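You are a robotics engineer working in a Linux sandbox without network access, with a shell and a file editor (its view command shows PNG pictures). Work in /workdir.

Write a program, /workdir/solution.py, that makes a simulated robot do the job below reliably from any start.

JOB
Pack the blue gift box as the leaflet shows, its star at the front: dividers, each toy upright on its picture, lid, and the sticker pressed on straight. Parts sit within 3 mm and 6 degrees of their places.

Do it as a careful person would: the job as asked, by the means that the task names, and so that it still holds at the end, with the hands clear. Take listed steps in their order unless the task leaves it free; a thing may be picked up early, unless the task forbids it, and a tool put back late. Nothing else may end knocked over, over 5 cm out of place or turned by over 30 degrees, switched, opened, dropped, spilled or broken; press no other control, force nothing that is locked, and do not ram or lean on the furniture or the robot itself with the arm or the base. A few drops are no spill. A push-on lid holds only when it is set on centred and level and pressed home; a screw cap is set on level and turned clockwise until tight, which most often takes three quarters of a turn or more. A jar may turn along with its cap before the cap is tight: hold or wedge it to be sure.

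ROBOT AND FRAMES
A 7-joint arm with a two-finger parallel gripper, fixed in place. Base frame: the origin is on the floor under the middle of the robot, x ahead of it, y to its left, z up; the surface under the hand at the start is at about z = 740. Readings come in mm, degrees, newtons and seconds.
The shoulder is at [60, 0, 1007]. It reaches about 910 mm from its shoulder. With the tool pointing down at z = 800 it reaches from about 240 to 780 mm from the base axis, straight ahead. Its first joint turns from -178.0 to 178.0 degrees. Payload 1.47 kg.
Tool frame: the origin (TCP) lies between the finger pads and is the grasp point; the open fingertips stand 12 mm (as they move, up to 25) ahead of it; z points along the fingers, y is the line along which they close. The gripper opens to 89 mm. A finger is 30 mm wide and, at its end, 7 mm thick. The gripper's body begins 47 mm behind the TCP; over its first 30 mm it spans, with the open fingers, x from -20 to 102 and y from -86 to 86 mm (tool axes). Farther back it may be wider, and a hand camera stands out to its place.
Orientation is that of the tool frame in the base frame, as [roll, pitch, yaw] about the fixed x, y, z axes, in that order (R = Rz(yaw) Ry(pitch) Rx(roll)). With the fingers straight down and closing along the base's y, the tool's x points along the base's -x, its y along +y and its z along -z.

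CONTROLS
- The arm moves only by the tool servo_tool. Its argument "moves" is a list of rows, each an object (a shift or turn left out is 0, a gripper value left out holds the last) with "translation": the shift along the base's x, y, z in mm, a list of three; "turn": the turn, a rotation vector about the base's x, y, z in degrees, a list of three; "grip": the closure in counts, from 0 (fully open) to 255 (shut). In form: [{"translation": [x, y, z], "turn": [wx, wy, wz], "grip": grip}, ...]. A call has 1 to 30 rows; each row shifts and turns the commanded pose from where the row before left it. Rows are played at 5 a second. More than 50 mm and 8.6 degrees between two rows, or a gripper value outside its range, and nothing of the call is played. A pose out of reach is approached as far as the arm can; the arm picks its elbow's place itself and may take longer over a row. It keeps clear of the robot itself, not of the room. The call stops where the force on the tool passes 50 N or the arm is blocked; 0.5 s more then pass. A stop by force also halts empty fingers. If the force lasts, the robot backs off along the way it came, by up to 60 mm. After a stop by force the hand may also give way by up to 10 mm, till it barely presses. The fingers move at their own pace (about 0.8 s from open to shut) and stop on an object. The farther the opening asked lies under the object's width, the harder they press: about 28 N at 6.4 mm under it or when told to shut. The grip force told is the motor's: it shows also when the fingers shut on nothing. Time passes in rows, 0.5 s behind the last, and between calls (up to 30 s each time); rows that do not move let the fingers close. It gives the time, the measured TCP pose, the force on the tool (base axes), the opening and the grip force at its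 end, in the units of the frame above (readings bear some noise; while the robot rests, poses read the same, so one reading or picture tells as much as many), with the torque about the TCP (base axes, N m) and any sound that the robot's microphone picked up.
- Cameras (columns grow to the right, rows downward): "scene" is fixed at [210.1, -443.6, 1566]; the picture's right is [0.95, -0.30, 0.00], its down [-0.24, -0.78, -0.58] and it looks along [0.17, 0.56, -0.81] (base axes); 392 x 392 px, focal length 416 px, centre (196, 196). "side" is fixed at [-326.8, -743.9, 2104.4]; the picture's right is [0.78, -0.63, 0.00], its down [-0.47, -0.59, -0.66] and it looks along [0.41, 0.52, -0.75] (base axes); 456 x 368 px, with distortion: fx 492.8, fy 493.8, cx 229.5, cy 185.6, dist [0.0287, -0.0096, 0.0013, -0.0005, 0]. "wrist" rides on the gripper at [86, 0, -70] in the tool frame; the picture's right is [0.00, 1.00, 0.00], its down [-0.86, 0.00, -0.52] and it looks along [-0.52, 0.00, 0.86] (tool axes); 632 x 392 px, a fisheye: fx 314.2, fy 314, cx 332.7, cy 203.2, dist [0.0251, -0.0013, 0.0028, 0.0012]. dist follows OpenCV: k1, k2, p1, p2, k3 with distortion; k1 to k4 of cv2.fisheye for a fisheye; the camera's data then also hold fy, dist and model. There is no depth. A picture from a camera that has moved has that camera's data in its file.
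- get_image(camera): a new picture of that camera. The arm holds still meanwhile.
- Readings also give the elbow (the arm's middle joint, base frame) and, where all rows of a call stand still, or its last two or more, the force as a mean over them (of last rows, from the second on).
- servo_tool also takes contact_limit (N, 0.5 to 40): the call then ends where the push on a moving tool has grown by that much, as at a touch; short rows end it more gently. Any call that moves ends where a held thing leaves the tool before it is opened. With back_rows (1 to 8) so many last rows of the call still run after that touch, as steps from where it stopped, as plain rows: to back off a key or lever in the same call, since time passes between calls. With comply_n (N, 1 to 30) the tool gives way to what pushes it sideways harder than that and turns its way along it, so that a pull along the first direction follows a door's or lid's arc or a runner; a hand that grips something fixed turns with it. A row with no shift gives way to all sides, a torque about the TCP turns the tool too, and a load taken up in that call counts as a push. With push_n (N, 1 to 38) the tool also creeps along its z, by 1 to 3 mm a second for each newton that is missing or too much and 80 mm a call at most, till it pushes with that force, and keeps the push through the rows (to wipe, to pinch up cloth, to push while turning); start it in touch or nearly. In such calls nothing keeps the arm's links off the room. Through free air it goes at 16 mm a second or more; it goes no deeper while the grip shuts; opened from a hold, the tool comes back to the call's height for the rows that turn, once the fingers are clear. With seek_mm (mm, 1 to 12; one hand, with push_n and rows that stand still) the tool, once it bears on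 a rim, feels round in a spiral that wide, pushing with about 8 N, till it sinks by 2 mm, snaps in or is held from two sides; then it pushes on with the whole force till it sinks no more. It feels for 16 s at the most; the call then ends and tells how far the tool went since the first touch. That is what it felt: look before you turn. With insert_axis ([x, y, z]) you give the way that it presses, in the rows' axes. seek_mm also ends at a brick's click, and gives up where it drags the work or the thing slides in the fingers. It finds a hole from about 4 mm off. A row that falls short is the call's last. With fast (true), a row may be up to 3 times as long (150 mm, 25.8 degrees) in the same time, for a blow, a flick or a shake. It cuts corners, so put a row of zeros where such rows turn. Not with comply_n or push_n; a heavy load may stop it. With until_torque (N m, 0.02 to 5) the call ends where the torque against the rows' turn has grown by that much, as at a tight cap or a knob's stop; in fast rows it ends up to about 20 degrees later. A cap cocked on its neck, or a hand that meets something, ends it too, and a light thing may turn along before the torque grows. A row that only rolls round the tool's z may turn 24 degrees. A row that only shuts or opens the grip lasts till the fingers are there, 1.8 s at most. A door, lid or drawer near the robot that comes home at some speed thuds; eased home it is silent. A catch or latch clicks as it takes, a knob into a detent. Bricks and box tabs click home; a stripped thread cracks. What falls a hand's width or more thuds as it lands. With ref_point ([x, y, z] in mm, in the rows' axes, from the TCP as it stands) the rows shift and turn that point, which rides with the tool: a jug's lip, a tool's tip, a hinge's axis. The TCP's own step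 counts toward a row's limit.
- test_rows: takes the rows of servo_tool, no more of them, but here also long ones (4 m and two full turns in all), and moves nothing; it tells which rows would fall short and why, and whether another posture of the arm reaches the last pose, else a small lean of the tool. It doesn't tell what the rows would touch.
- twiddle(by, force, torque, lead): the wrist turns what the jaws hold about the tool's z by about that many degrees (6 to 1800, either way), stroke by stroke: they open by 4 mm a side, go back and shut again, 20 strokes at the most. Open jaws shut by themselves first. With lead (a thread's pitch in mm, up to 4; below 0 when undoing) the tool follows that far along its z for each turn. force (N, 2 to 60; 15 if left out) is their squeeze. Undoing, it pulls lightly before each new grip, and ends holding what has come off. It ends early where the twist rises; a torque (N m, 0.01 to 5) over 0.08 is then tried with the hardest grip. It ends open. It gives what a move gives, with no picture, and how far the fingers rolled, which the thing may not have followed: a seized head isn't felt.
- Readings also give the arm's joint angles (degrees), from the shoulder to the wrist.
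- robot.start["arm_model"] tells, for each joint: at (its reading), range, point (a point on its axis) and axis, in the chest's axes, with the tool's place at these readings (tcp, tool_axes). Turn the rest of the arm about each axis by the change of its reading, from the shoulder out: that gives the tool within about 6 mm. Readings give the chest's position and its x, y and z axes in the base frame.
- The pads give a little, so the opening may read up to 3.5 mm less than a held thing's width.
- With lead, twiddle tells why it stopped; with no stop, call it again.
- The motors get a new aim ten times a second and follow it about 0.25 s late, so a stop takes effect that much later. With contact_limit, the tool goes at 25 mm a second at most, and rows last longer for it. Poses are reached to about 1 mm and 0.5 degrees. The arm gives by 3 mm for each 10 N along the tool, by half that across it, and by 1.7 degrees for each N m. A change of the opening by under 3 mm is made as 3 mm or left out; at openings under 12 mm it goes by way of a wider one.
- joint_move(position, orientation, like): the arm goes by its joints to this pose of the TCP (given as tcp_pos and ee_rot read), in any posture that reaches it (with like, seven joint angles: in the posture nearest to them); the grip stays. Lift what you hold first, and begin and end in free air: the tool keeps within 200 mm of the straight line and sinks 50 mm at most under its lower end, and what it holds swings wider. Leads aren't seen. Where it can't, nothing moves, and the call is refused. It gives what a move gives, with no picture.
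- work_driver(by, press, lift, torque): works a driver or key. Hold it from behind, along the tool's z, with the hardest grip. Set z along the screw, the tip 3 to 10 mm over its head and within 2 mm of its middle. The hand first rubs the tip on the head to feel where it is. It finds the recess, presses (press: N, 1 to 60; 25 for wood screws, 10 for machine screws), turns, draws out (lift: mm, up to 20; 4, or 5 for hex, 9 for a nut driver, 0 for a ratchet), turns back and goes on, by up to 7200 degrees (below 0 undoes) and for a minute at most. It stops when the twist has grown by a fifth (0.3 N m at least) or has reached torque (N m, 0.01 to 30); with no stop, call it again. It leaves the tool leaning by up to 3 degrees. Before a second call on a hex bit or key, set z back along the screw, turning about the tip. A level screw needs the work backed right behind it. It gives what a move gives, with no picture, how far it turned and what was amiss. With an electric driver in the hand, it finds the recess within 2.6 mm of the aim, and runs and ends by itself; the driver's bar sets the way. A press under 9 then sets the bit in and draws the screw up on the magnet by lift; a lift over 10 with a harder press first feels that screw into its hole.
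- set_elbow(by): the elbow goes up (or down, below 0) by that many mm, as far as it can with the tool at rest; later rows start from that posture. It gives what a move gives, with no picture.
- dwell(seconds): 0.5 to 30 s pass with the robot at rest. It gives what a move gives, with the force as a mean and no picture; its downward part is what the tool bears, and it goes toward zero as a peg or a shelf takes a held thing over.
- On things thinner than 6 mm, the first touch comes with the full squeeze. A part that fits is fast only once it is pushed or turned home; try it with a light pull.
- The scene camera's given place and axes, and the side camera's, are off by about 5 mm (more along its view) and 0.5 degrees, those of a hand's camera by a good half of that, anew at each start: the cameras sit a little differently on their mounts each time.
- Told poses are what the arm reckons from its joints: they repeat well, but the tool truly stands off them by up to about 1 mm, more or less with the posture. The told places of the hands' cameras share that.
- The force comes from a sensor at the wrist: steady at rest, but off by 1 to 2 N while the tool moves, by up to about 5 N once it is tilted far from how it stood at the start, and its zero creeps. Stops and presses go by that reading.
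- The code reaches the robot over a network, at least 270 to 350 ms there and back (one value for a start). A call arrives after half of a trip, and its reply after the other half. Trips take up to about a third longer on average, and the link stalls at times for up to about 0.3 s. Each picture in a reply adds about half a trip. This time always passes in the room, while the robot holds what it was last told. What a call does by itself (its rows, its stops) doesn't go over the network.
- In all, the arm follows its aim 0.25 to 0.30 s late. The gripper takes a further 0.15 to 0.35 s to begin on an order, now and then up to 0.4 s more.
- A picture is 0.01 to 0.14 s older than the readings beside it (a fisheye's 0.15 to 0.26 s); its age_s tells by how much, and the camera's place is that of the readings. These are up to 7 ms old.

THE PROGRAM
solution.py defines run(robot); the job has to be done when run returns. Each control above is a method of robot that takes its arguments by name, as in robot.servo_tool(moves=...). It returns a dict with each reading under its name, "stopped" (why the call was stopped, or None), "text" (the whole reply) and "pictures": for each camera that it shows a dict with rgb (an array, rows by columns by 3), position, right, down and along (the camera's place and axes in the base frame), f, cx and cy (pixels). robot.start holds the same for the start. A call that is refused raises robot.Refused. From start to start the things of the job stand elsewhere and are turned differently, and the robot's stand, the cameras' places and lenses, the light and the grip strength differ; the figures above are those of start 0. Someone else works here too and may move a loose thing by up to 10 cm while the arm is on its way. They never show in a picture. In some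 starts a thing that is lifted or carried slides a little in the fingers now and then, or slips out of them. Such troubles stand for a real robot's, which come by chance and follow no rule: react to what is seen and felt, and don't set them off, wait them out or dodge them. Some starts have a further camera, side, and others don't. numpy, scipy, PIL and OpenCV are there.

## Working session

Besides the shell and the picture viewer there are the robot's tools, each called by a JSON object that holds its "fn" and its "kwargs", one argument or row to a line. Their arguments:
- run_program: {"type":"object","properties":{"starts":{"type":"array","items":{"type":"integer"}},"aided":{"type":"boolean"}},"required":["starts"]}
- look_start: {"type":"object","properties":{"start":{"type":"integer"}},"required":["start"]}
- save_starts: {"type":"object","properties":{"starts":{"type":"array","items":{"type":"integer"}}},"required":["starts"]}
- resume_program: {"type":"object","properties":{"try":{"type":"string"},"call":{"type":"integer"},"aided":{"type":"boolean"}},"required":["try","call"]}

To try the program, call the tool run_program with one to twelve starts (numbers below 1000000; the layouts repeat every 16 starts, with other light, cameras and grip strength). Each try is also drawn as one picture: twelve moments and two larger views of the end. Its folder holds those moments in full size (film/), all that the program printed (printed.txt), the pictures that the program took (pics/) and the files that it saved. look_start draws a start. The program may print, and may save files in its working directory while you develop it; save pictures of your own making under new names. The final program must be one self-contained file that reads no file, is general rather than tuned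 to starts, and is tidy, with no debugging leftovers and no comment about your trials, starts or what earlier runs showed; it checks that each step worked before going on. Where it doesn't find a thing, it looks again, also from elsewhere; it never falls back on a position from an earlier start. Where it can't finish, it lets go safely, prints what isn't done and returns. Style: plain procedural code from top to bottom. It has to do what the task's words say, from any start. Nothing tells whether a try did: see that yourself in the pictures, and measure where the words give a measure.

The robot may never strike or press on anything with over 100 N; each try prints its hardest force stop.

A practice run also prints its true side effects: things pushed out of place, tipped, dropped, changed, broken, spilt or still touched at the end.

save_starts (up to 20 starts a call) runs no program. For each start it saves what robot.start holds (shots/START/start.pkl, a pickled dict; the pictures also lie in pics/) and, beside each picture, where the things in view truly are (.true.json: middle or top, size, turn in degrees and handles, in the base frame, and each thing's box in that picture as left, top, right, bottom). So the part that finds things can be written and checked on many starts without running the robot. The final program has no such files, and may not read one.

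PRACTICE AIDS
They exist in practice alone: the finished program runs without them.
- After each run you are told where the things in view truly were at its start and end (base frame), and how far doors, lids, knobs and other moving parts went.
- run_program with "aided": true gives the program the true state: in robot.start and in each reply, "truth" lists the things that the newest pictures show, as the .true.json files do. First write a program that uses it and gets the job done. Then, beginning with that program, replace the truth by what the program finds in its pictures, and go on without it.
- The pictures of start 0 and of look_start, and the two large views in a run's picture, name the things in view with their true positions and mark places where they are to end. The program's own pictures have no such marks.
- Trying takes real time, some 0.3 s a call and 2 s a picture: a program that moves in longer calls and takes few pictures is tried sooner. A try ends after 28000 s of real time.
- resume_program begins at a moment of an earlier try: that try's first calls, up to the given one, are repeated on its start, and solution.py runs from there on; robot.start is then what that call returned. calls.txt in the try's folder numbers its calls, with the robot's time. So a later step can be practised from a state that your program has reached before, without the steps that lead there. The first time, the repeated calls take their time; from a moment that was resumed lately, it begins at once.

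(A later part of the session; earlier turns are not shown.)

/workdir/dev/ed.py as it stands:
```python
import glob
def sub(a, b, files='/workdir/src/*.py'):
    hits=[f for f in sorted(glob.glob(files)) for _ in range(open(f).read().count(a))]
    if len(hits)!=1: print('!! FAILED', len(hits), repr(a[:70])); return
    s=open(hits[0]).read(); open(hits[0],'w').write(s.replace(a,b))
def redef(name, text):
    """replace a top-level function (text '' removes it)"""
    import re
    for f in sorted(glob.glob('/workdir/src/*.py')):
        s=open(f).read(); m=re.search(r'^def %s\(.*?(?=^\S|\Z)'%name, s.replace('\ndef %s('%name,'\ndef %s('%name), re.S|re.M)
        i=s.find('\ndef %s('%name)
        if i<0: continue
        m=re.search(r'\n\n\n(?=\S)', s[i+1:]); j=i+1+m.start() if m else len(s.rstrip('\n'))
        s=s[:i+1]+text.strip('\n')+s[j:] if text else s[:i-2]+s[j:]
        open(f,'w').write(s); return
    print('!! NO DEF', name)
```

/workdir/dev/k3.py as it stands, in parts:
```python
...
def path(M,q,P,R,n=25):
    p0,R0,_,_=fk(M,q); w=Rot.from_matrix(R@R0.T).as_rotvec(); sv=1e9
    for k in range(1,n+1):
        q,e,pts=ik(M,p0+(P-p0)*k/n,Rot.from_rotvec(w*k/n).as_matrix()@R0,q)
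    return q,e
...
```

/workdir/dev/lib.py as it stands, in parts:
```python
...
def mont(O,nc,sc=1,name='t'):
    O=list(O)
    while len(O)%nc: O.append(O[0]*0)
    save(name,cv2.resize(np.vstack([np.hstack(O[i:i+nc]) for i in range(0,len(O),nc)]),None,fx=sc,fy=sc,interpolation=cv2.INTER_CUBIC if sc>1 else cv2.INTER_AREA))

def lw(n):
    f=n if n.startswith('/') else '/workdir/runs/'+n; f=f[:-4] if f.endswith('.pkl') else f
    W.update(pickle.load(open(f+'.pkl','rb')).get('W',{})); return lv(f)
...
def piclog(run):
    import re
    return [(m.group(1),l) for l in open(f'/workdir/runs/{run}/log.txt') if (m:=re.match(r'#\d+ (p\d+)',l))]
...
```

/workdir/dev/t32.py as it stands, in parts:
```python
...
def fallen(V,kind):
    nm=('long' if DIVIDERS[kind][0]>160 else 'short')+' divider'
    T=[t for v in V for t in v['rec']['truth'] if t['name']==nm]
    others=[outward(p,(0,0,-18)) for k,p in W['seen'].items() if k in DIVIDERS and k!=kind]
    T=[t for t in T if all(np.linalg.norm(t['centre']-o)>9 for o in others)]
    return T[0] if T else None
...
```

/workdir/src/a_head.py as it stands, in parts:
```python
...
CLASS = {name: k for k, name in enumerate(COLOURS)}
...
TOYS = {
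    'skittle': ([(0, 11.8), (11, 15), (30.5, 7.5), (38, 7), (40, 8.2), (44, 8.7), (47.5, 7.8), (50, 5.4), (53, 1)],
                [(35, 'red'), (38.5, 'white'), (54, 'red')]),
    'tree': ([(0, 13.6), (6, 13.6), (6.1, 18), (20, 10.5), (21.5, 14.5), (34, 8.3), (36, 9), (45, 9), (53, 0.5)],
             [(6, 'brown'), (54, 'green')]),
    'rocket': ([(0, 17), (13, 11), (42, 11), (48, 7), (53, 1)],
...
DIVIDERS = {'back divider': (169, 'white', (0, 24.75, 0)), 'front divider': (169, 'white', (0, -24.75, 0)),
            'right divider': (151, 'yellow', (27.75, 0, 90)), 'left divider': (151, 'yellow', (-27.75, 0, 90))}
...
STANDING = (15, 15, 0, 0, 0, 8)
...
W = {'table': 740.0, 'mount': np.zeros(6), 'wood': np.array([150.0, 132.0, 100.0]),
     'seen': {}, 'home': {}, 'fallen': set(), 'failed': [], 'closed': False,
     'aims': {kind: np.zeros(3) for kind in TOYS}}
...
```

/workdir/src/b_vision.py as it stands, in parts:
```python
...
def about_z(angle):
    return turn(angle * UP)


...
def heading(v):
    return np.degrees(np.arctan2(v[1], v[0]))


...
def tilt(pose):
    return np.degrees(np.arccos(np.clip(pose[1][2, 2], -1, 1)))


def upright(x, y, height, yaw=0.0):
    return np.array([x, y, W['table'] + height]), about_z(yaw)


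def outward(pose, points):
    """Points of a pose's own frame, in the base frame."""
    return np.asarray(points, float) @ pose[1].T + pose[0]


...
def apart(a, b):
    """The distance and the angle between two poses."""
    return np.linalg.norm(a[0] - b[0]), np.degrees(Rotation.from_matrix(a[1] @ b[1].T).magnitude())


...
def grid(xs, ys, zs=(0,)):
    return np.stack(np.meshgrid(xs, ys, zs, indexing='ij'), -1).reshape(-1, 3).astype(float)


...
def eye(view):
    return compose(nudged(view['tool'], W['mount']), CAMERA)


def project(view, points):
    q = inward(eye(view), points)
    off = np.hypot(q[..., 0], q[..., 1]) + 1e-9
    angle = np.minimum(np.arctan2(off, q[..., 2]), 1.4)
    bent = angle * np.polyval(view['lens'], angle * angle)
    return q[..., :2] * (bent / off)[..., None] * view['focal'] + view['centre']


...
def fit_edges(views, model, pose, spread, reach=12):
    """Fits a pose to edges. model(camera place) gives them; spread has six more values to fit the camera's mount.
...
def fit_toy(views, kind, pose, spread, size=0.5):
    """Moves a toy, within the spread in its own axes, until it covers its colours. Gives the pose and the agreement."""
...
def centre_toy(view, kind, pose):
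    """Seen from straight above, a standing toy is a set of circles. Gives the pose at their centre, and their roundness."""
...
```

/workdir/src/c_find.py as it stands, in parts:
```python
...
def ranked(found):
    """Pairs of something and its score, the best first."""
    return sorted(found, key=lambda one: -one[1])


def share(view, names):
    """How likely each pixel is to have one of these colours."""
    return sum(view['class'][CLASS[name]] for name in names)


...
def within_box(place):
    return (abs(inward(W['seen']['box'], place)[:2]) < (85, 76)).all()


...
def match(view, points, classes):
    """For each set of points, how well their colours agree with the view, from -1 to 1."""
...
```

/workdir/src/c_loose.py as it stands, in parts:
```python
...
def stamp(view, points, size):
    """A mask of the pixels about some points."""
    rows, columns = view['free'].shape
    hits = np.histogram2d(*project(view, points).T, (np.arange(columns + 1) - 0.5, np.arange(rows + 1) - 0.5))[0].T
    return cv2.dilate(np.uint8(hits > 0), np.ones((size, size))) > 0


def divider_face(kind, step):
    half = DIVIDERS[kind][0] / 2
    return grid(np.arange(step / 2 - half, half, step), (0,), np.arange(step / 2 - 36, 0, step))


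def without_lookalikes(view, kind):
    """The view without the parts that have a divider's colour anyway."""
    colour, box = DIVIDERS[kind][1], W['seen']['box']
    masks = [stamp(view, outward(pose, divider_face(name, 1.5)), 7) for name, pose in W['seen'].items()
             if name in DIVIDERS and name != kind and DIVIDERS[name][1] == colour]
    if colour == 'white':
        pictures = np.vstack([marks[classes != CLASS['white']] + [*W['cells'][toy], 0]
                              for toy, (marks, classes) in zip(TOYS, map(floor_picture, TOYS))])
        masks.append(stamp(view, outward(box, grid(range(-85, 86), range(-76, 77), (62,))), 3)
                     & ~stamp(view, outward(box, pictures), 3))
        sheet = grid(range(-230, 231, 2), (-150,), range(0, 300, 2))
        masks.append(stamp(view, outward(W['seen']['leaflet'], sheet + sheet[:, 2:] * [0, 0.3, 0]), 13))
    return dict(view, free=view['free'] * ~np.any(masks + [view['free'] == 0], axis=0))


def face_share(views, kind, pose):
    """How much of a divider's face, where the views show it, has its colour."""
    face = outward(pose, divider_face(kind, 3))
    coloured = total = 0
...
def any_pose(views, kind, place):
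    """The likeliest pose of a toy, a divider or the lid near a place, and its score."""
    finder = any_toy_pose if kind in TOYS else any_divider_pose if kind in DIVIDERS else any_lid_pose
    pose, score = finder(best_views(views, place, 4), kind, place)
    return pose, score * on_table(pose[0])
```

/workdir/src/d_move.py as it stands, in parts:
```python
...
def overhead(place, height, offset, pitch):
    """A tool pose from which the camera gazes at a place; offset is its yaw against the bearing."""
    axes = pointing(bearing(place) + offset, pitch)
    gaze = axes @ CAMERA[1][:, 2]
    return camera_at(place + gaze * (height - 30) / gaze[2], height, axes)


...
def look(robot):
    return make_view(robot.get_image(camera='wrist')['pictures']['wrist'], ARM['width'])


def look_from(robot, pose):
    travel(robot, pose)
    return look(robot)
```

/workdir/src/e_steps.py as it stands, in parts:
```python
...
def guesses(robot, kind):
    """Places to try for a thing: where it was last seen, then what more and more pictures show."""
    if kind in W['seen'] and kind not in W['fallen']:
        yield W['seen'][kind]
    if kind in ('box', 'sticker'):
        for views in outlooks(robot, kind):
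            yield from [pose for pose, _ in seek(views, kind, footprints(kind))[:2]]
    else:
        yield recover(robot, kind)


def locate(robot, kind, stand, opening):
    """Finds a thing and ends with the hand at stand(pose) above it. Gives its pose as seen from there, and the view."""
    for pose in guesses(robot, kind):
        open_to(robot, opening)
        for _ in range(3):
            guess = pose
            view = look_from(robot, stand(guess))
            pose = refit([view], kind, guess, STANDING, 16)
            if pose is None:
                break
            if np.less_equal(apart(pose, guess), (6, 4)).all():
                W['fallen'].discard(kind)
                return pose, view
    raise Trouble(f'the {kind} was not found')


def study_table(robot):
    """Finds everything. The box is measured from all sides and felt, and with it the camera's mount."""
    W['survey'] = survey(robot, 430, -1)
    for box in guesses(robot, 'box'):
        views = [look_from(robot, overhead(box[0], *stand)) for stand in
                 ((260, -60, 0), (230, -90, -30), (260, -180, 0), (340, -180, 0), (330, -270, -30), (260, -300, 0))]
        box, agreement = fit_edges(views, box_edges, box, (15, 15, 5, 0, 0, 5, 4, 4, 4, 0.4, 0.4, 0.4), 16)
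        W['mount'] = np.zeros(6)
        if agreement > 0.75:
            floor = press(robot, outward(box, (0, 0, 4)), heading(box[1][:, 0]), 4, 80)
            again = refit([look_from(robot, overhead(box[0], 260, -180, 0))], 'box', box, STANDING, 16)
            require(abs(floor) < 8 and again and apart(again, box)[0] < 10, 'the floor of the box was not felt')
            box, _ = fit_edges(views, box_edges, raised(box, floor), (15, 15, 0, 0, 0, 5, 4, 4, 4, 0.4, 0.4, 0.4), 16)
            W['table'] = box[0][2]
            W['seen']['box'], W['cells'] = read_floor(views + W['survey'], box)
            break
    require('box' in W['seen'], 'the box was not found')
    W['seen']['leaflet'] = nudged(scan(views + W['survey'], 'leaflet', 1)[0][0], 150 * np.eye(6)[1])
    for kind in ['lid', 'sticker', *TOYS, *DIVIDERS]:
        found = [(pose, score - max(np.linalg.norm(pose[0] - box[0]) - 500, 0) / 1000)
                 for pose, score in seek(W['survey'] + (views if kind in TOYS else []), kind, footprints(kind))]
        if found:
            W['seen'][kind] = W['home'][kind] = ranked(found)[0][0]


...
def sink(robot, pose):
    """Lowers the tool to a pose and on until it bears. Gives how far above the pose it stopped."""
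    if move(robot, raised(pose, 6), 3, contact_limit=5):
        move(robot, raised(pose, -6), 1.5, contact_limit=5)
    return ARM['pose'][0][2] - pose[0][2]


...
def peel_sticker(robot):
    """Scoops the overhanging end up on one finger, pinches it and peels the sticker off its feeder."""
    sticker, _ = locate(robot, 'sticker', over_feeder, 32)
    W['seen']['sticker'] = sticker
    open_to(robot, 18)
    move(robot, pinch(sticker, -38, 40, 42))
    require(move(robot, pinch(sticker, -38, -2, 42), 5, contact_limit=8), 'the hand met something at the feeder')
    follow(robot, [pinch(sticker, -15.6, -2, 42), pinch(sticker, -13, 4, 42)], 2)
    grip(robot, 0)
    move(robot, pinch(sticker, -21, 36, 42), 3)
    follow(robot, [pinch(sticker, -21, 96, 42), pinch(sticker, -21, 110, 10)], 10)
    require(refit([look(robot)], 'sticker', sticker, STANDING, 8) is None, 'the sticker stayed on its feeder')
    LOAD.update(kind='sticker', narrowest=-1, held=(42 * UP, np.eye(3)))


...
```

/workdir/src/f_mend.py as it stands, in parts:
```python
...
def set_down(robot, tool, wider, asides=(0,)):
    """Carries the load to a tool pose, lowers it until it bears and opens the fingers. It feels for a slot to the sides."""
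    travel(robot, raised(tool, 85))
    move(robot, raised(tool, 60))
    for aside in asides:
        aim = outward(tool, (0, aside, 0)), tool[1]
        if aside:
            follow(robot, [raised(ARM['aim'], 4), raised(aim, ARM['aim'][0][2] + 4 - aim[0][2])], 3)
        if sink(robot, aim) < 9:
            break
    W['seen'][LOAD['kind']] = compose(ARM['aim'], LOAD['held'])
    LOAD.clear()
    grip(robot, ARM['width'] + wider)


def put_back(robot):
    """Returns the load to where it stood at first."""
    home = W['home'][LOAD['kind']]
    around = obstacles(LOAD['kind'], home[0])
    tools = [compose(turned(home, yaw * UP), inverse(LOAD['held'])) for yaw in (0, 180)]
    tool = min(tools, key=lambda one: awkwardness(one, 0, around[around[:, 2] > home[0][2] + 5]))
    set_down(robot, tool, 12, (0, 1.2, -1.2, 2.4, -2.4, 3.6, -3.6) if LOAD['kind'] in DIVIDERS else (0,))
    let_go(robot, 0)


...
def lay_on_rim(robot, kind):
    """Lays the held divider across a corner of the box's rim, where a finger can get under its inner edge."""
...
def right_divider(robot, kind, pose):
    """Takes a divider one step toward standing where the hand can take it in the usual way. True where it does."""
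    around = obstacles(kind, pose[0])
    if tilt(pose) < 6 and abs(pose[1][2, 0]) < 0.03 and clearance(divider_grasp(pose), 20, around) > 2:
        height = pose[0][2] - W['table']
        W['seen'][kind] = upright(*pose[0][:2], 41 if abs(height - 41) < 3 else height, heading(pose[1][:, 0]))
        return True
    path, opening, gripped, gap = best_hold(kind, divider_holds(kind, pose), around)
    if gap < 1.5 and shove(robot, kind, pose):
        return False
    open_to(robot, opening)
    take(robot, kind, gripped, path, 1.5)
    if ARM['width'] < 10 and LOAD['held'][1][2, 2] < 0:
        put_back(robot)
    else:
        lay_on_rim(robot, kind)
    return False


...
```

{"fn": "run_program", "kwargs": {
  "starts": [226,230,231,232,233,234],
  "aided": true
}}

```text
start 226: the program ran to its end; ended at 2464 s after 1220 calls; force stops 0; side effects: none; picture: runs/039_start226/film.png
truly, at the start (base frame, mm): toy gift box middle [251.0, 545.0, 771.0], turned -51.0 degrees; long divider middle [14.0, 604.0, 763.0], turned -48.0 degrees; short divider middle [-11.0, 582.0, 763.0], turned -48.0 degrees; long divider middle [65.0, 650.0, 763.0], turned -48.0 degrees; short divider middle [39.0, 627.0, 763.0], turned -48.0 degrees; wooden skittle middle [481.0, 356.0, 766.0], turned 91.0 degrees; wooden tree middle [306.0, 380.0, 766.0], turned -129.0 degrees; wooden rocket middle [424.0, 163.0, 766.0], turned -35.0 degrees; wooden bell middle [421.0, 558.0, 766.0], turned -173.0 degrees; wooden lighthouse middle [311.0, 671.0, 766.0], turned -41.0 degrees; wooden toadstool middle [479.0, 261.0, 766.0], turned 160.0 degrees; wooden drum middle [376.0, 477.0, 763.0], turned -106.0 degrees; wooden cupcake middle [340.0, 301.0, 766.0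], turned 135.0 degrees; wooden tower middle [510.0, 153.0, 766.0], turned 159.0 degrees; ribboned lid middle [153.0, 749.0, 762.0], turned -48.0 degrees; gift sticker middle [517.0, 441.0, 816.0], turned -75.0 degrees
truly, at the end (base frame, mm): toy gift box middle [251.0, 549.0, 771.0], turned -50.0 degrees; long divider middle [13.0, 599.0, 773.0], turned -48.0 degrees; short divider middle [-12.0, 581.0, 763.0], turned -48.0 degrees; long divider middle [270.0, 565.0, 762.0], turned -50.0 degrees; short divider middle [39.0, 627.0, 763.0], turned -48.0 degrees; wooden skittle middle [481.0, 356.0, 766.0], turned 91.0 degrees; wooden tree middle [306.0, 380.0, 766.0], turned -129.0 degrees; wooden rocket middle [424.0, 163.0, 766.0], turned -35.0 degrees; wooden bell middle [421.0, 558.0, 766.0], turned -173.0 degrees; wooden lighthouse middle [311.0, 671.0, 766.0], turned -41.0 degrees; wooden toadstool middle [479.0, 261.0, 766.0], turned 160.0 degrees; wooden drum middle [376.0, 477.0, 763.0], turned -106.0 degrees; wooden cupcake middle [340.0, 301.0, 766.0], turned 135.0 degrees; wooden tower middle [510.0, 153.0, 766.0], turned 159.0 degrees; ribboned lid middle [153.0, 749.0, 762.0], turned -48.0 degrees; gift sticker middle [517.0, 441.0, 816.0], turned -75.0 degrees
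DROP back divider 0.94
T 58 the back divider slipped out of the fingers
S 93 back divider box z50 t22 e1 t21
 H c27 o16 lean22 z-1.0
  put_back 102 
S 194 back divider  z24 t3 e1 t0
DROP front divider 0.16
T 240 the front divider slipped out of the fingers
S 275 front divider  z12 t89 e1 t90
 H c6 o46 lean12 z-0.2
  lay_on_rim 284 
S 323 front divider box z65 t90 e1 t90
 H c10 o26 lean47 z-1.0
  put_back 332 
S 550 front divider  z10 t53 e109 t0
 H c45 o16 lean53 z-1.0
T 557 the fingers missed the front divider
T 757 the front divider was not found
S 951 front divider  z5 t78 e117 t0
 H c8 o46 lean12 z-0.0
T 958 the fingers missed the front divider
S 1059 front divider  z7 t67 e119 t0
 H c16 o46 lean3 z-0.3
T 1066 the fingers missed the front divider
S 1199 front divider  z7 t65 e114 t0
T 1199 the front divider lies where the hand cannot take it
Not done: dividers, toys, lid, sticker, because the front divider lies where the hand cannot take it.
cpu 529 pics 289

start 230: the program ran to its end; ended at 2554 s after 1216 calls; force stops 0; side effects: none; picture: runs/039_start230/film.png
truly, at the start (base frame, mm): toy gift box middle [519.0, 231.0, 771.0], turned 179.0 degrees; long divider middle [394.0, 547.0, 763.0], turned -96.0 degrees; short divider middle [360.0, 551.0, 763.0], turned -96.0 degrees; long divider middle [461.0, 540.0, 763.0], turned -96.0 degrees; short divider middle [428.0, 543.0, 763.0], turned -96.0 degrees; wooden skittle middle [498.0, 93.0, 766.0], turned 59.0 degrees; wooden tree middle [448.0, -113.0, 766.0], turned 117.0 degrees; wooden rocket middle [654.0, 242.0, 766.0], turned -61.0 degrees; wooden bell middle [365.0, 170.0, 766.0], turned -152.0 degrees; wooden lighthouse middle [625.0, -72.0, 766.0], turned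 -131.0 degrees; wooden toadstool middle [387.0, 339.0, 766.0], turned 131.0 degrees; wooden drum middle [418.0, 33.0, 763.0], turned 119.0 degrees; wooden cupcake middle [529.0, 372.0, 766.0], turned 85.0 degrees; wooden tower middle [355.0, 37.0, 766.0], turned 40.0 degrees; ribboned lid middle [592.0, 531.0, 762.0], turned -87.0 degrees; gift sticker middle [621.0, 28.0, 816.0], turned -88.0 degrees
truly, at the end (base frame, mm): toy gift box middle [525.0, 230.0, 771.0], turned -178.0 degrees; long divider middle [524.0, 254.0, 762.0], turned -178.0 degrees; short divider middle [497.0, 229.0, 762.0], turned -88.0 degrees; long divider middle [526.0, 205.0, 762.0], turned -178.0 degrees; short divider middle [552.0, 231.0, 762.0], turned 92.0 degrees; wooden skittle middle [498.0, 93.0, 766.0], turned 59.0 degrees; wooden tree middle [448.0, -113.0, 766.0], turned 117.0 degrees; wooden rocket middle [654.0, 242.0, 766.0], turned -61.0 degrees; wooden bell middle [365.0, 170.0, 766.0], turned -152.0 degrees; wooden lighthouse middle [625.0, -72.0, 766.0], turned -131.0 degrees; wooden toadstool middle [387.0, 339.0, 766.0], turned 131.0 degrees; wooden drum middle [418.0, 33.0, 763.0], turned 119.0 degrees; wooden cupcake middle [529.0, 372.0, 766.0], turned 85.0 degrees; wooden tower middle [355.0, 37.0, 766.0], turned 40.0 degrees; ribboned lid middle [592.0, 531.0, 762.0], turned -87.0 degrees; gift sticker middle [621.0, 28.0, 816.0], turned -88.0 degrees
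DROP back divider 0.24
T 56 the back divider slipped out of the fingers
S 90 back divider  z12 t85 e1 t88
 H c12 o46 lean8 z-0.0
  lay_on_rim 99 
S 137 back divider box z64 t90 e1 t90
 H c13 o26 lean47 z-1.0
  put_back 146 
T 331 the back divider was not found
S 513 back divider  z24 t1 e1 t0
DROP front divider 0.91
T 561 the front divider slipped out of the fingers
S 594 front divider box z27 t85 e2 t86
 H c9 o46 lean5 z-0.0
  lay_on_rim 603 
S 641 front divider box z64 t91 e1 t90
 H c11 o26 lean48 z-1.0
  put_back 650 
S 850 front divider  z34 t0 e1 t0
DROP right divider 0.28
T 900 the right divider slipped out of the fingers
S 934 right divider  z27 t6 e1 t6
 H c23 o16 lean6 z-1.0
  put_back 943 
S 994 right divider  z33 t0 e1 t0
DROP early left divider
T 1039 the left divider slipped out of the fingers
S 1073 left divider  z19 t87 e2 t90
 H c12 o46 lean45 z-0.0
  lay_on_rim 1082 
S 1121 left divider box z65 t88 e1 t90
 H c11 o26 lean46 z-1.0
  put_back 1130 
S 1181 left divider  z24 t0 e1 t0
cpu 488 pics 255

start 231: the program ran to its end; ended at 917 s after 441 calls; force stops 0; side effects: none; picture: runs/039_start231/film.png
truly, at the start (base frame, mm): toy gift box middle [441.0, 265.0, 771.0], turned -88.0 degrees; long divider middle [349.0, 466.0, 763.0], turned -86.0 degrees; short divider middle [315.0, 463.0, 763.0], turned -86.0 degrees; long divider middle [417.0, 471.0, 763.0], turned -86.0 degrees; short divider middle [383.0, 469.0, 763.0], turned -86.0 degrees; wooden skittle middle [601.0, 231.0, 766.0], turned 126.0 degrees; wooden tree middle [465.0, -116.0, 766.0], turned -129.0 degrees; wooden rocket middle [516.0, 63.0, 766.0], turned 150.0 degrees; wooden bell middle [306.0, 191.0, 766.0], turned -13.0 degrees; wooden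 lighthouse middle [372.0, 30.0, 766.0], turned 98.0 degrees; wooden toadstool middle [366.0, 130.0, 766.0], turned -144.0 degrees; wooden drum middle [436.0, 101.0, 763.0], turned -82.0 degrees; wooden cupcake middle [376.0, -34.0, 766.0], turned 170.0 degrees; wooden tower middle [512.0, -15.0, 766.0], turned -24.0 degrees; ribboned lid middle [546.0, 535.0, 762.0], turned -97.0 degrees; gift sticker middle [565.0, -21.0, 816.0], turned -85.0 degrees
truly, at the end (base frame, mm): toy gift box middle [441.0, 265.0, 771.0], turned -88.0 degrees; long divider middle [345.0, 466.0, 773.0], turned -85.0 degrees; short divider middle [314.0, 463.0, 763.0], turned -85.0 degrees; long divider middle [416.0, 472.0, 763.0], turned -85.0 degrees; short divider middle [382.0, 469.0, 763.0], turned -85.0 degrees; wooden skittle middle [601.0, 231.0, 766.0], turned 126.0 degrees; wooden tree middle [465.0, -116.0, 766.0], turned -129.0 degrees; wooden rocket middle [516.0, 63.0, 766.0], turned 150.0 degrees; wooden bell middle [306.0, 191.0, 766.0], turned -13.0 degrees; wooden lighthouse middle [372.0, 30.0, 766.0], turned 98.0 degrees; wooden toadstool middle [366.0, 130.0, 766.0], turned -144.0 degrees; wooden drum middle [436.0, 101.0, 763.0], turned -82.0 degrees; wooden cupcake middle [376.0, -34.0, 766.0], turned 170.0 degrees; wooden tower middle [512.0, -15.0, 766.0], turned -24.0 degrees; ribboned lid middle [546.0, 535.0, 762.0], turned -97.0 degrees; gift sticker middle [565.0, -21.0, 816.0], turned -85.0 degrees
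DROP back divider 0.82
T 57 the back divider slipped out of the fingers
S 91 back divider box z52 t22 e1 t22
 H c38 o16 lean22 z-1.0
  put_back 100 
S 151 back divider  z18 t15 e110 t0
 H c32 o16 lean15 z-1.0
T 158 the fingers missed the back divider
S 209 back divider  z16 t154 e112 t0
 H c38 o16 lean26 z1.0
T 216 the fingers missed the back divider
S 283 back divider  z18 t19 e112 t0
 H c35 o16 lean19 z-1.0
T 290 the fingers missed the back divider
S 357 back divider  z10 t127 e117 t0
 H c50 o16 lean53 z1.0
T 364 the fingers missed the back divider
S 431 back divider  z17 t155 e109 t0
 H c33 o16 lean38 z0.9
T 438 the fingers missed the back divider
Not done: dividers, toys, lid, sticker, because the fingers missed the back divider.
cpu 183 pics 96

start 232: the program ran to its end; ended at 2192 s after 1042 calls; force stops 0; side effects: none; picture: runs/039_start232/film.png
truly, at the start (base frame, mm): toy gift box middle [502.0, 278.0, 771.0], turned -96.0 degrees; long divider middle [330.0, 536.0, 763.0], turned -82.0 degrees; short divider middle [296.0, 531.0, 763.0], turned -82.0 degrees; long divider middle [397.0, 546.0, 763.0], turned -82.0 degrees; short divider middle [363.0, 541.0, 763.0], turned -82.0 degrees; wooden skittle middle [600.0, 86.0, 766.0], turned -174.0 degrees; wooden tree middle [313.0, 152.0, 766.0], turned 140.0 degrees; wooden rocket middle [316.0, 354.0, 766.0], turned -98.0 degrees; wooden bell middle [395.0, 46.0, 766.0], turned 126.0 degrees; wooden lighthouse middle [490.0, -126.0, 766.0], turned 26.0 degrees; wooden toadstool middle [308.0, 216.0, 766.0], turned -3.0 degrees; wooden drum middle [351.0, -74.0, 763.0], turned 168.0 degrees; wooden cupcake middle [348.0, -203.0, 766.0], turned -98.0 degrees; wooden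 tower middle [506.0, 94.0, 766.0], turned 84.0 degrees; ribboned lid middle [530.0, 542.0, 762.0], turned -92.0 degrees; gift sticker middle [593.0, -28.0, 816.0], turned -97.0 degrees
truly, at the end (base frame, mm): toy gift box middle [502.0, 278.0, 771.0], turned -96.0 degrees; long divider middle [330.0, 536.0, 763.0], turned -82.0 degrees; short divider middle [296.0, 531.0, 763.0], turned -82.0 degrees; long divider middle [397.0, 546.0, 763.0], turned -82.0 degrees; short divider middle [363.0, 541.0, 763.0], turned -82.0 degrees; wooden skittle middle [600.0, 86.0, 766.0], turned -174.0 degrees; wooden tree middle [313.0, 152.0, 766.0], turned 140.0 degrees; wooden rocket middle [316.0, 354.0, 766.0], turned -98.0 degrees; wooden bell middle [395.0, 46.0, 766.0], turned 126.0 degrees; wooden lighthouse middle [490.0, -126.0, 766.0], turned 26.0 degrees; wooden toadstool middle [308.0, 216.0, 766.0], turned -3.0 degrees; wooden drum middle [351.0, -74.0, 763.0], turned 168.0 degrees; wooden cupcake middle [348.0, -203.0, 766.0], turned -98.0 degrees; wooden tower middle [506.0, 94.0, 766.0], turned 84.0 degrees; ribboned lid middle [530.0, 542.0, 762.0], turned -92.0 degrees; gift sticker middle [593.0, -28.0, 816.0], turned -97.0 degrees
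DROP back divider 0.99
T 58 the back divider slipped out of the fingers
S 92 back divider box z51 t21 e1 t21
 H c18 o16 lean21 z-1.0
  put_back 101 
S 275 back divider  z6 t113 e103 t0
T 275 the back divider lies where the hand cannot take it
S 474 back divider  z11 t135 e104 t0
 H c25 o16 lean45 z1.0
T 481 the fingers missed the back divider
S 650 back divider  z5 t75 e107 t0
T 650 the back divider lies where the hand cannot take it
S 849 back divider  z9 t59 e103 t0
 H c20 o26 lean14 z-1.0
T 856 the fingers missed the back divider
S 1025 back divider  z7 t115 e103 t0
T 1025 the back divider lies where the hand cannot take it
Not done: dividers, toys, lid, sticker, because the back divider lies where the hand cannot take it.
cpu 470 pics 264

start 233: the program ran to its end; ended at 1803 s after 884 calls; force stops 0; side effects: none; picture: runs/039_start233/film.png
truly, at the start (base frame, mm): toy gift box middle [493.0, 156.0, 771.0], turned -84.0 degrees; long divider middle [333.0, 382.0, 763.0], turned -91.0 degrees; short divider middle [299.0, 382.0, 763.0], turned -91.0 degrees; long divider middle [401.0, 380.0, 763.0], turned -91.0 degrees; short divider middle [367.0, 381.0, 763.0], turned -91.0 degrees; wooden skittle middle [318.0, -296.0, 766.0], turned 100.0 degrees; wooden tree middle [405.0, -73.0, 766.0], turned -84.0 degrees; wooden rocket middle [362.0, 242.0, 766.0], turned 109.0 degrees; wooden bell middle [313.0, 169.0, 766.0], turned 150.0 degrees; wooden lighthouse middle [592.0, 294.0, 766.0], turned 68.0 degrees; wooden toadstool middle [491.0, -67.0, 766.0], turned 15.0 degrees; wooden drum middle [585.0, -16.0, 763.0], turned 92.0 degrees; wooden cupcake middle [356.0, 13.0, 766.0], turned 94.0 degrees; wooden tower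 middle [296.0, -158.0, 766.0], turned -62.0 degrees; ribboned lid middle [520.0, 432.0, 762.0], turned 92.0 degrees; gift sticker middle [538.0, -145.0, 816.0], turned -82.0 degrees
truly, at the end (base frame, mm): toy gift box middle [493.0, 156.0, 771.0], turned -84.0 degrees; long divider middle [329.0, 381.0, 773.0], turned -91.0 degrees; short divider middle [299.0, 382.0, 763.0], turned -91.0 degrees; long divider middle [401.0, 381.0, 763.0], turned -91.0 degrees; short divider middle [367.0, 381.0, 763.0], turned -91.0 degrees; wooden skittle middle [318.0, -296.0, 766.0], turned 100.0 degrees; wooden tree middle [405.0, -73.0, 766.0], turned -84.0 degrees; wooden rocket middle [362.0, 242.0, 766.0], turned 109.0 degrees; wooden bell middle [313.0, 169.0, 766.0], turned 150.0 degrees; wooden lighthouse middle [592.0, 294.0, 766.0], turned 68.0 degrees; wooden toadstool middle [491.0, -67.0, 766.0], turned 15.0 degrees; wooden drum middle [585.0, -16.0, 763.0], turned 92.0 degrees; wooden cupcake middle [356.0, 13.0, 766.0], turned 94.0 degrees; wooden tower middle [296.0, -158.0, 766.0], turned -62.0 degrees; ribboned lid middle [520.0, 432.0, 762.0], turned 92.0 degrees; gift sticker middle [538.0, -145.0, 816.0], turned -82.0 degrees
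DROP back divider 0.67
T 58 the back divider slipped out of the fingers
S 92 back divider box z67 t35 e1 t35
 H c25 o16 lean35 z-1.0
  put_back 101 
S 152 back divider  z19 t1 e109 t0
T 157 the back divider was not found
T 344 the back divider was not found
T 542 the back divider was not found
! 675 move<swing<travel None 1038 15: the arm was blocked (arm n
T 675 the arm met something on its way
T 875 the back divider was not found
Not done: dividers, toys, lid, sticker, because the back divider was not found.
cpu 390 pics 224

start 234: the program ran to its end; ended at 1190 s after 602 calls; force stops 0; side effects: none; picture: runs/039_start234/film.png
truly, at the start (base frame, mm): toy gift box middle [327.0, 506.0, 771.0], turned 53.0 degrees; long divider middle [2.0, 618.0, 763.0], turned -55.0 degrees; short divider middle [-25.0, 598.0, 763.0], turned -55.0 degrees; long divider middle [58.0, 657.0, 763.0], turned -55.0 degrees; short divider middle [30.0, 637.0, 763.0], turned -55.0 degrees; wooden skittle middle [455.0, 76.0, 766.0], turned 45.0 degrees; wooden tree middle [571.0, 207.0, 766.0], turned -154.0 degrees; wooden rocket middle [460.0, 415.0, 766.0], turned -117.0 degrees; wooden bell middle [403.0, 314.0, 766.0], turned -69.0 degrees; wooden lighthouse middle [483.0, 352.0, 766.0], turned 127.0 degrees; wooden toadstool middle [274.0, 340.0, 766.0], turned -173.0 degrees; wooden drum middle [108.0, 407.0, 763.0], turned -103.0 degrees; wooden cupcake middle [330.0, 266.0, 766.0], turned -22.0 degrees; wooden tower middle [436.0, 247.0, 766.0], turned -173.0 degrees; ribboned lid middle [150.0, 739.0, 762.0], turned -45.0 degrees; gift sticker middle [596.0, 446.0, 816.0], turned -66.0 degrees
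truly, at the end (base frame, mm): toy gift box middle [327.0, 506.0, 771.0], turned 53.0 degrees; long divider middle [3.0, 617.0, 763.0], turned -55.0 degrees; short divider middle [-26.0, 598.0, 763.0], turned -55.0 degrees; long divider middle [58.0, 657.0, 763.0], turned -55.0 degrees; short divider middle [30.0, 637.0, 763.0], turned -55.0 degrees; wooden skittle middle [455.0, 76.0, 766.0], turned 45.0 degrees; wooden tree middle [571.0, 207.0, 766.0], turned -154.0 degrees; wooden rocket middle [460.0, 415.0, 766.0], turned -117.0 degrees; wooden bell middle [403.0, 314.0, 766.0], turned -69.0 degrees; wooden lighthouse middle [483.0, 352.0, 766.0], turned 127.0 degrees; wooden toadstool middle [274.0, 340.0, 766.0], turned -173.0 degrees; wooden drum middle [108.0, 407.0, 763.0], turned -103.0 degrees; wooden cupcake middle [330.0, 266.0, 766.0], turned -22.0 degrees; wooden tower middle [436.0, 247.0, 766.0], turned -173.0 degrees; ribboned lid middle [150.0, 739.0, 762.0], turned -45.0 degrees; gift sticker middle [596.0, 446.0, 816.0], turned -66.0 degrees
DROP early back divider
T 54 the back divider slipped out of the fingers
S 88 back divider  z8 t69 e121 t0
 H c13 o46 lean11 z-0.2
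T 95 the fingers missed the back divider
S 210 back divider  z10 t56 e119 t0
 H c47 o19 lean41 z-1.0
T 217 the fingers missed the back divider
S 384 back divider  z20 t177 e99 t0
 H c23 o16 lean3 z1.0
T 391 the fingers missed the back divider
S 505 back divider  z6 t77 e122 t0
 H c9 o46 lean13 z-0.0
T 512 the fingers missed the back divider
S 577 back divider  z9 t62 e121 t0
 H c42 o26 lean17 z-1.0
T 584 the fingers missed the back divider
Not done: dividers, toys, lid, sticker, because the fingers missed the back divider.
cpu 263 pics 147
```

```bash
cd /workdir/dev; grep -m5 any_pose ../runs/039_start234/log.txt | cut -c1-150;  grep any_pose ../runs/039_start231/log.txt | sed -n 7,14p | cut -c1-150; cat > t33.py <<'EOF'
from t32 import *
O=[]
def closeup(run,call):
    L=[(int(l[1:].split()[0]),p) for p,l in piclog(run)]
    return [p for c,p in L if c<=call][-4:]
for run,kind,call in (('039_start234','back divider',88),('039_start231','back divider',151),('039_start232','back divider',275)):
    V=[lw(f'{run}/{p}') for p in closeup(run,call)]
    P,s=any_pose(V,kind,V[0]['tool'][0]*[1,1,0]*.5+V[2]['tool'][0]*[1,1,0]*.5+[0,0,760]); print(s)
    for v in V:
        m=without_lookalikes(v,kind)['free']; im=v['raw'].copy(); w=v['class'][1]>.5; im[w]=im[w]*[1,.6,1]; im[m==0]=im[m==0]*[.6,.9,.6]
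        cv2.polylines(im,[np.int32(project(v,outward(P,[(-84.5,0,0),(0,0,0),(84.5,0,0),(84.5,0,-36),(0,0,-36),(-84.5,0,-36)])))],True,(255,0,0),1)
        O.append(im)
mont(O,4,0.6)
EOF
python3 t33.py
```

```text
    any_pose back divider [ 57.  654.  779.8] -> [  1.  615.7 782.4] [  2.2   0.2 125.3] 0.41
    any_pose back divider [  0.  618.  779.8] -> [-127.6  573.7  817.5] [86.2 66.  41.9] 0.29
    any_pose back divider [  2.9 616.6 764.8] -> [-81.5 553.7 825.4] [56.7 77.  14.5] 0.31
    any_pose back divider [  0.5 616.2 779.8] -> [-118.4  568.1  819.5] [76.8 67.5 32.9] 0.30
    any_pose back divider [325.4 505.9 738.8] -> [347.8 545.1 774.2] [-93.4  32.1 -30.9] 0.17
    any_pose back divider [417. 468. 781.] -> [345.7 466.6 792.8] [-0.5 -0.  95.5] 0.54
    any_pose back divider [348. 471. 781.] -> [345.7 466.6 792.8] [-0.5 -0.  95.5] 0.54
    any_pose back divider [345.4 467.  791.6] -> [345.7 466.6 792.8] [-0.5 -0.  95.5] 0.54
    any_pose back divider [348.7 466.5 781. ] -> [345.7 466.6 792.8] [  0.5   0.  -84.5] 0.54
    any_pose back divider [440.5 265.4 740. ] -> [435.9 321.3 799. ] [95.9 -0.1  6.9] 0.07
    any_pose back divider [345.7 466.6 792.8] -> [242.6 513.8 775.3] [ 14.8  -0.1 -89.7] 0.57
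    any_pose back divider [417. 471. 781.] -> [345.9 467.9 793.4] [ -0.5  -0.1 -84.6] 0.16
    any_pose back divider [345. 474. 781.] -> [174.1 640.2 774.4] [-79.1  22.2   4. ] 0.24
0.5343281733617273
0.5729583827165922
0.5397828899502181
```

View /workdir/v/t.png

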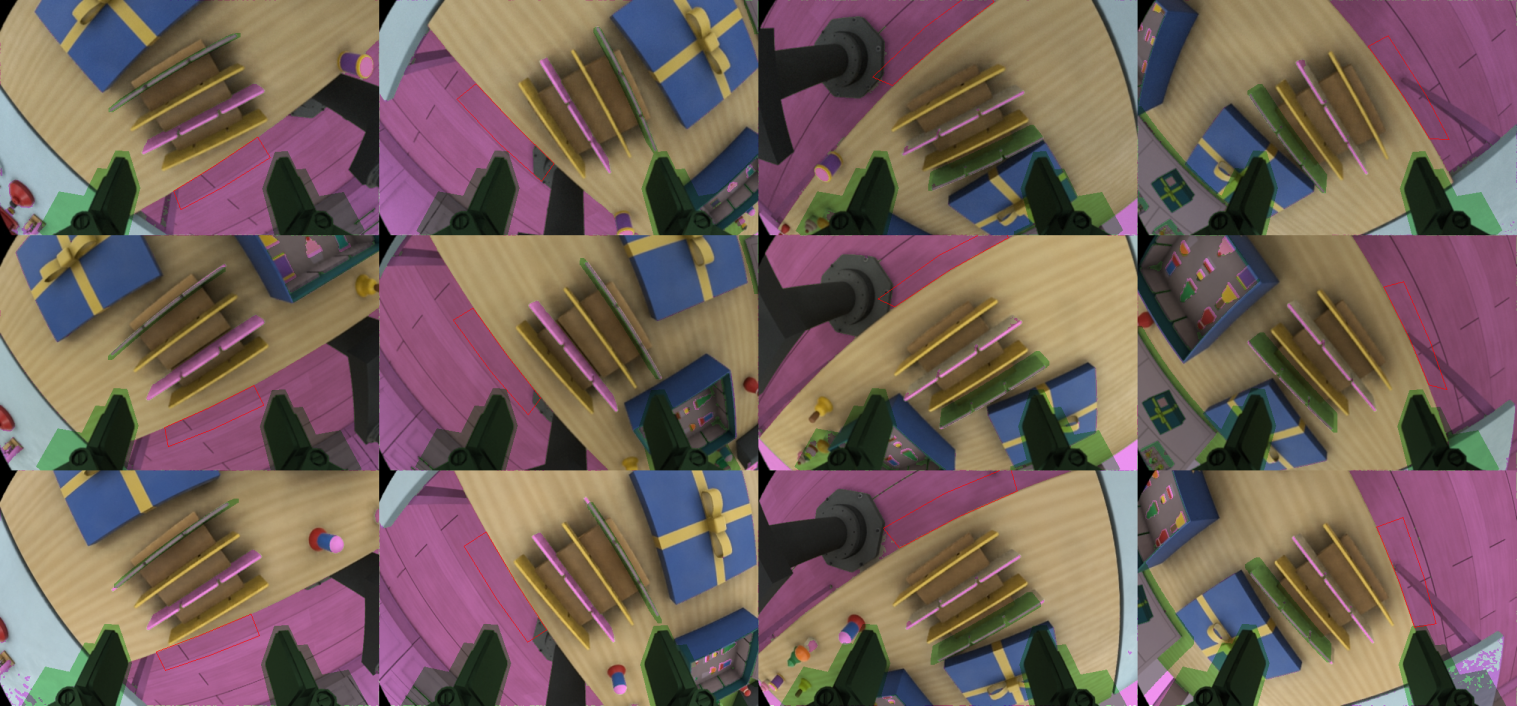

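```bash
cd /workdir/dev; cat > /tmp/e1.py <<'EOF'
import sys; sys.path.insert(0,'/workdir/dev')
from ed import *
redef('without_lookalikes', '''
def without_lookalikes(view, kind):
    """The view without what else has a divider's colour: its twin, the box's lining and all that reaches the border."""
    colour, box = DIVIDERS[kind][1], W['seen']['box']
    known = np.zeros(view['free'].shape, bool)
    for name, pose in W['seen'].items():
        if name in DIVIDERS and name != kind and DIVIDERS[name][1] == colour:
            known |= stamp(view, outward(pose, divider_face(name, 1.5)), 7)
    if colour == 'white':
        pictures = np.vstack([marks[classes != CLASS['white']] + [*W['cells'][toy], 0]
                              for toy, (marks, classes) in zip(TOYS, map(floor_picture, TOYS))])
        opening = grid(range(-85, 86), range(-76, 77), (62,))
        known |= stamp(view, outward(box, opening), 3) & ~stamp(view, outward(box, pictures), 3)
        labels = cv2.connectedComponents(cv2.dilate(np.uint8((share(view, [colour]) > 0.4) & ~known), np.ones((5, 5))))[1]
        border = np.concatenate([labels[0], labels[-1], labels[:, 0], labels[:, -1]])
        known |= np.isin(labels, border[border > 0])
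    return dict(view, free=view['free'] * ~known)
''')
redef('refit', '''
def refit_toy(view, kind, pose):
    rough, agreement = fit_toy([view], kind, pose, (15, 15, 0, 0, 0, 0))
    if agreement > 0.25 and apart(rough, pose)[0] > 6:
        return rough
    pose, roundness = centre_toy(view, kind, pose)
    return pose if roundness > 0.4 and (agreement > 0.25 or within_box(pose[0])) else None


def refit_divider(view, kind, pose):
    """Its two ends tell where a standing divider is along its length, and whether it is down in its rack."""
    model = partial(divider_edges, kind)
    pose, agreement = ranked(fit_edges([view], model, (outward(pose, (shift, 0, 0)), pose[1]), (15, 15, 6, 0, 0, 8), 16)
                             for shift in sorted(range(-48, 49, 12), key=abs))[0]
    if abs(pose[0][2] - W['table'] - 41) < 4:
        pose, agreement = fit_edges([view], model, upright(*pose[0][:2], 41, heading(pose[1][:, 0])), STANDING, 8)
    return pose if agreement > 0.75 else None


def refit(view, kind, pose, spread=STANDING, reach=16):
    """The pose of a thing after fitting it to a view, or None where that doesn't show it there."""
    if kind in TOYS:
        return refit_toy(view, kind, pose)
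    if kind in DIVIDERS and spread == STANDING:
        return refit_divider(view, kind, pose)
    models = {'box': box_edges, 'lid': lid_edges, 'sticker': sticker_edges, 'free end': free_end_edges}
    pose, agreement = fit_edges([view], models.get(kind, partial(divider_edges, kind)), pose, spread, reach)
    return pose if agreement > 0.5 else None
''')
import re,glob
for f in glob.glob('/workdir/src/*.py'):
    s=open(f).read()
    s=s.replace('refit([view], ','refit(view, ').replace('refit([look(robot)], ','refit(look(robot), ').replace("refit([look_from(robot, overhead(box[0], 260, -180, 0))], ","refit(look_from(robot, overhead(box[0], 260, -180, 0)), ")
    s=re.sub(r'(refit\(.*), STANDING, 16\)', r'\1)', s)
    open(f,'w').write(s)
sub('''        yield W['seen'][kind]
''', '''        yield W['seen'][kind]
    elif kind in DIVIDERS and kind in W['home']:
        yield W['home'][kind]
''')
sub('''        put_back(robot)
    else:
        lay_on_rim(robot, kind)
    return False
''', '''        put_back(robot)
        return True
    lay_on_rim(robot, kind)
    return False
''')
sub("(0, 1.2, -1.2, 2.4, -2.4, 3.6, -3.6) if", "(0, 1, -1, 6.5) if")
sub("        if sink(robot, aim) < 9:", "        if sink(robot, aim) < 6:")
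sub('''        height = pose[0][2] - W['table']
        W['seen'][kind] = upright(*pose[0][:2], 41 if abs(height - 41) < 3 else height, heading(pose[1][:, 0]))
        return True
''', '''        W['seen'][kind] = pose[0], about_z(heading(pose[1][:, 0]))
        return True
''')
EOF
python3 /tmp/e1.py; grep -n "refit(" ../src/*.py | cut -c1-160
cat > t34.py <<'EOF'
from t32 import *
def groups(prefix):
    for d in sorted(glob.glob(f'/workdir/runs/{prefix}_start*')):
        run=d.split('/')[-1]; pics=[]; n=0
        for l in open(d+'/log.txt'):
            m=re.match(r'#\d+ (p\d+) (\S+)',l)
            if m: pics.append((m[1],m[2]))
            m=re.match(r'\s+any_pose (\w+ divider) \[(.*?)\]',l)
            if m and len(pics)>=4 and all('views_about' in p[1] for p in pics[-4:]):
                yield run,m[1],[p[0] for p in pics[-4:]],'far' if 'outlooks' in pics[-1][1] else 'near'; pics=[]
if __name__=='__main__':
  C=list(groups(sys.argv[1])); par=int(sys.argv[2]); seen=set()
  for i,(run,kind,ps,how) in enumerate(C):
    V=[lw(f'{run}/{p}') for p in ps[-1:]]; t=fallen(V,kind)
    if t is None: continue
    key=(run,tuple(t['centre']),how)
    if key in seen: continue
    V=[lw(f'{run}/{p}') for p in ps]; near=np.mean([eye(v)[0] for v in V],0)*[1,1,0]+[0,0,760]
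    if np.linalg.norm((near-t['centre'])[:2])>90: continue
    seen.add(key)
    if len(seen)%2!=par: continue
    P,s=any_pose(V,kind,near); e=np.linalg.norm(outward(P,(0,0,-18))-t['centre'])
    print(run[-3:],ps[0],how,kind[:5],'box' if within_box(np.array(t['centre'])) else '   ',f"d {np.linalg.norm((near-t['centre'])[:2]):.0f} z {t['centre'][2]-740:.0f} e {e:.0f} tilt {tilt(P):.0f}/{t['tilt']} s {s:.2f} fill {face_share([without_lookalikes(v,kind) for v in V],kind,P):.2f}",'<<<'*int(e>4 or abs(tilt(P)-t['tilt'])>8),flush=True)
EOF
(python3 t34.py 039 0 > /tmp/o0 & python3 t34.py 039 1 > /tmp/o1; wait); sort /tmp/o0 /tmp/o1
```

```text
../src/c_find.py:167:def refit(view, kind, pose, spread=STANDING, reach=16):
../src/e_steps.py:51:            pose = refit(view, kind, guess)
../src/e_steps.py:70:            again = refit(look_from(robot, overhead(box[0], 260, -180, 0)), 'box', box)
../src/e_steps.py:104:    box = refit(view, 'box', last)
../src/e_steps.py:192:        pose = refit(view, LOAD['kind'], compose(view['tool'], LOAD['held']), spread, 24)
../src/e_steps.py:203:        box = W['seen']['box'] if LOAD['kind'] == 'lid' else refit(view, 'box', W['seen']['box'])
../src/e_steps.py:415:    require(refit(look(robot), 'sticker', sticker, STANDING, 8) is None, 'the sticker stayed on its feeder')
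../src/e_steps.py:437:            laid = refit(view, 'free end', sticker_place(W['seen']['box']), (5, 5, 0, 0, 0, 1), 10)
../src/e_steps.py:460:    sticker = refit(view, 'sticker', sticker_place(box))
226 p015 far back  box d 20 z 50 e 1 tilt 21/21 s 0.68 fill 0.74 
226 p019 near back  box d 7 z 50 e 1 tilt 22/21 s 0.64 fill 0.74 
226 p024 far back      d 1 z 23 e 2 tilt 3/0 s 0.44 fill 0.55 
226 p032 near back      d 1 z 23 e 1 tilt 4/0 s 0.37 fill 0.52 
226 p051 far front     d 42 z 11 e 1 tilt 92/90 s 0.93 fill 0.95 
226 p055 near front     d 18 z 11 e 1 tilt 89/90 s 0.89 fill 0.94 
226 p060 far front box d 18 z 63 e 1 tilt 90/90 s 0.89 fill 0.93 
226 p064 near front box d 18 z 63 e 1 tilt 90/90 s 0.83 fill 0.93 
226 p069 far front     d 3 z 33 e 2 tilt 0/0 s 0.56 fill 0.64 
226 p073 near front     d 0 z 33 e 1 tilt 1/0 s 0.50 fill 0.63 
230 p015 far back      d 36 z 11 e 2 tilt 89/88 s 0.92 fill 0.95 
230 p019 near back      d 18 z 11 e 1 tilt 85/88 s 0.91 fill 0.94 
230 p024 far back  box d 17 z 63 e 1 tilt 88/90 s 0.89 fill 0.93 
230 p028 near back  box d 17 z 63 e 1 tilt 90/90 s 0.86 fill 0.91 
230 p033 far back      d 2 z 23 e 1 tilt 1/0 s 0.41 fill 0.52 
230 p037 near back      d 0 z 23 e 1 tilt 1/0 s 0.40 fill 0.51 
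230 p132 far front box d 7 z 25 e 3 tilt 86/86 s 0.77 fill 0.87 
230 p136 near front box d 19 z 25 e 2 tilt 85/86 s 0.78 fill 0.86 
230 p141 far front box d 18 z 63 e 1 tilt 90/90 s 0.89 fill 0.93 
230 p145 near front box d 18 z 63 e 1 tilt 91/90 s 0.87 fill 0.92 
230 p150 far front     d 1 z 33 e 1 tilt 1/0 s 0.51 fill 0.59 
230 p154 near front     d 1 z 33 e 1 tilt 0/0 s 0.46 fill 0.56 
230 p204 far right     d 7 z 26 e 1 tilt 6/6 s 0.80 fill 0.84 
230 p208 near right     d 3 z 26 e 1 tilt 6/6 s 0.81 fill 0.85 
230 p213 far right     d 1 z 33 e 1 tilt 0/0 s 0.79 fill 0.86 
230 p217 near right     d 1 z 33 e 1 tilt 0/0 s 0.82 fill 0.86 
230 p226 far left      d 22 z 16 e 1 tilt 95/90 s 0.90 fill 0.94 
230 p230 near left      d 18 z 16 e 2 tilt 87/90 s 0.83 fill 0.93 
230 p235 far left  box d 19 z 63 e 1 tilt 88/90 s 0.91 fill 0.94 
230 p239 near left  box d 19 z 63 e 1 tilt 88/90 s 0.88 fill 0.93 
230 p244 far left      d 0 z 23 e 1 tilt 0/0 s 0.70 fill 0.79 
230 p248 near left      d 1 z 23 e 1 tilt 0/0 s 0.67 fill 0.80 
231 p015 far back  box d 8 z 51 e 1 tilt 22/22 s 0.72 fill 0.77 
231 p019 near back  box d 6 z 51 e 1 tilt 22/22 s 0.72 fill 0.77 
231 p024 far back      d 2 z 33 e 2 tilt 0/0 s 0.54 fill 0.63 
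231 p028 near back      d 1 z 33 e 1 tilt 0/0 s 0.52 fill 0.61 
232 p015 far back  box d 23 z 51 e 1 tilt 21/21 s 0.64 fill 0.70 
232 p019 near back  box d 6 z 51 e 1 tilt 21/21 s 0.68 fill 0.71 
232 p024 far back      d 1 z 23 e 2 tilt 4/0 s 0.34 fill 0.44 
232 p028 near back      d 2 z 23 e 1 tilt 4/0 s 0.33 fill 0.44 
233 p015 far back  box d 17 z 66 e 1 tilt 35/35 s 0.80 fill 0.83 
233 p019 near back  box d 12 z 66 e 1 tilt 35/35 s 0.78 fill 0.82 
233 p024 far back      d 1 z 33 e 0 tilt 1/0 s 0.49 fill 0.59 
233 p028 near back      d 0 z 33 e 0 tilt 0/0 s 0.45 fill 0.55 
234 p015 far back      d 1 z 23 e 3 tilt 2/0 s 0.41 fill 0.53 
234 p019 near back      d 3 z 23 e 3 tilt 1/0 s 0.41 fill 0.52 
```

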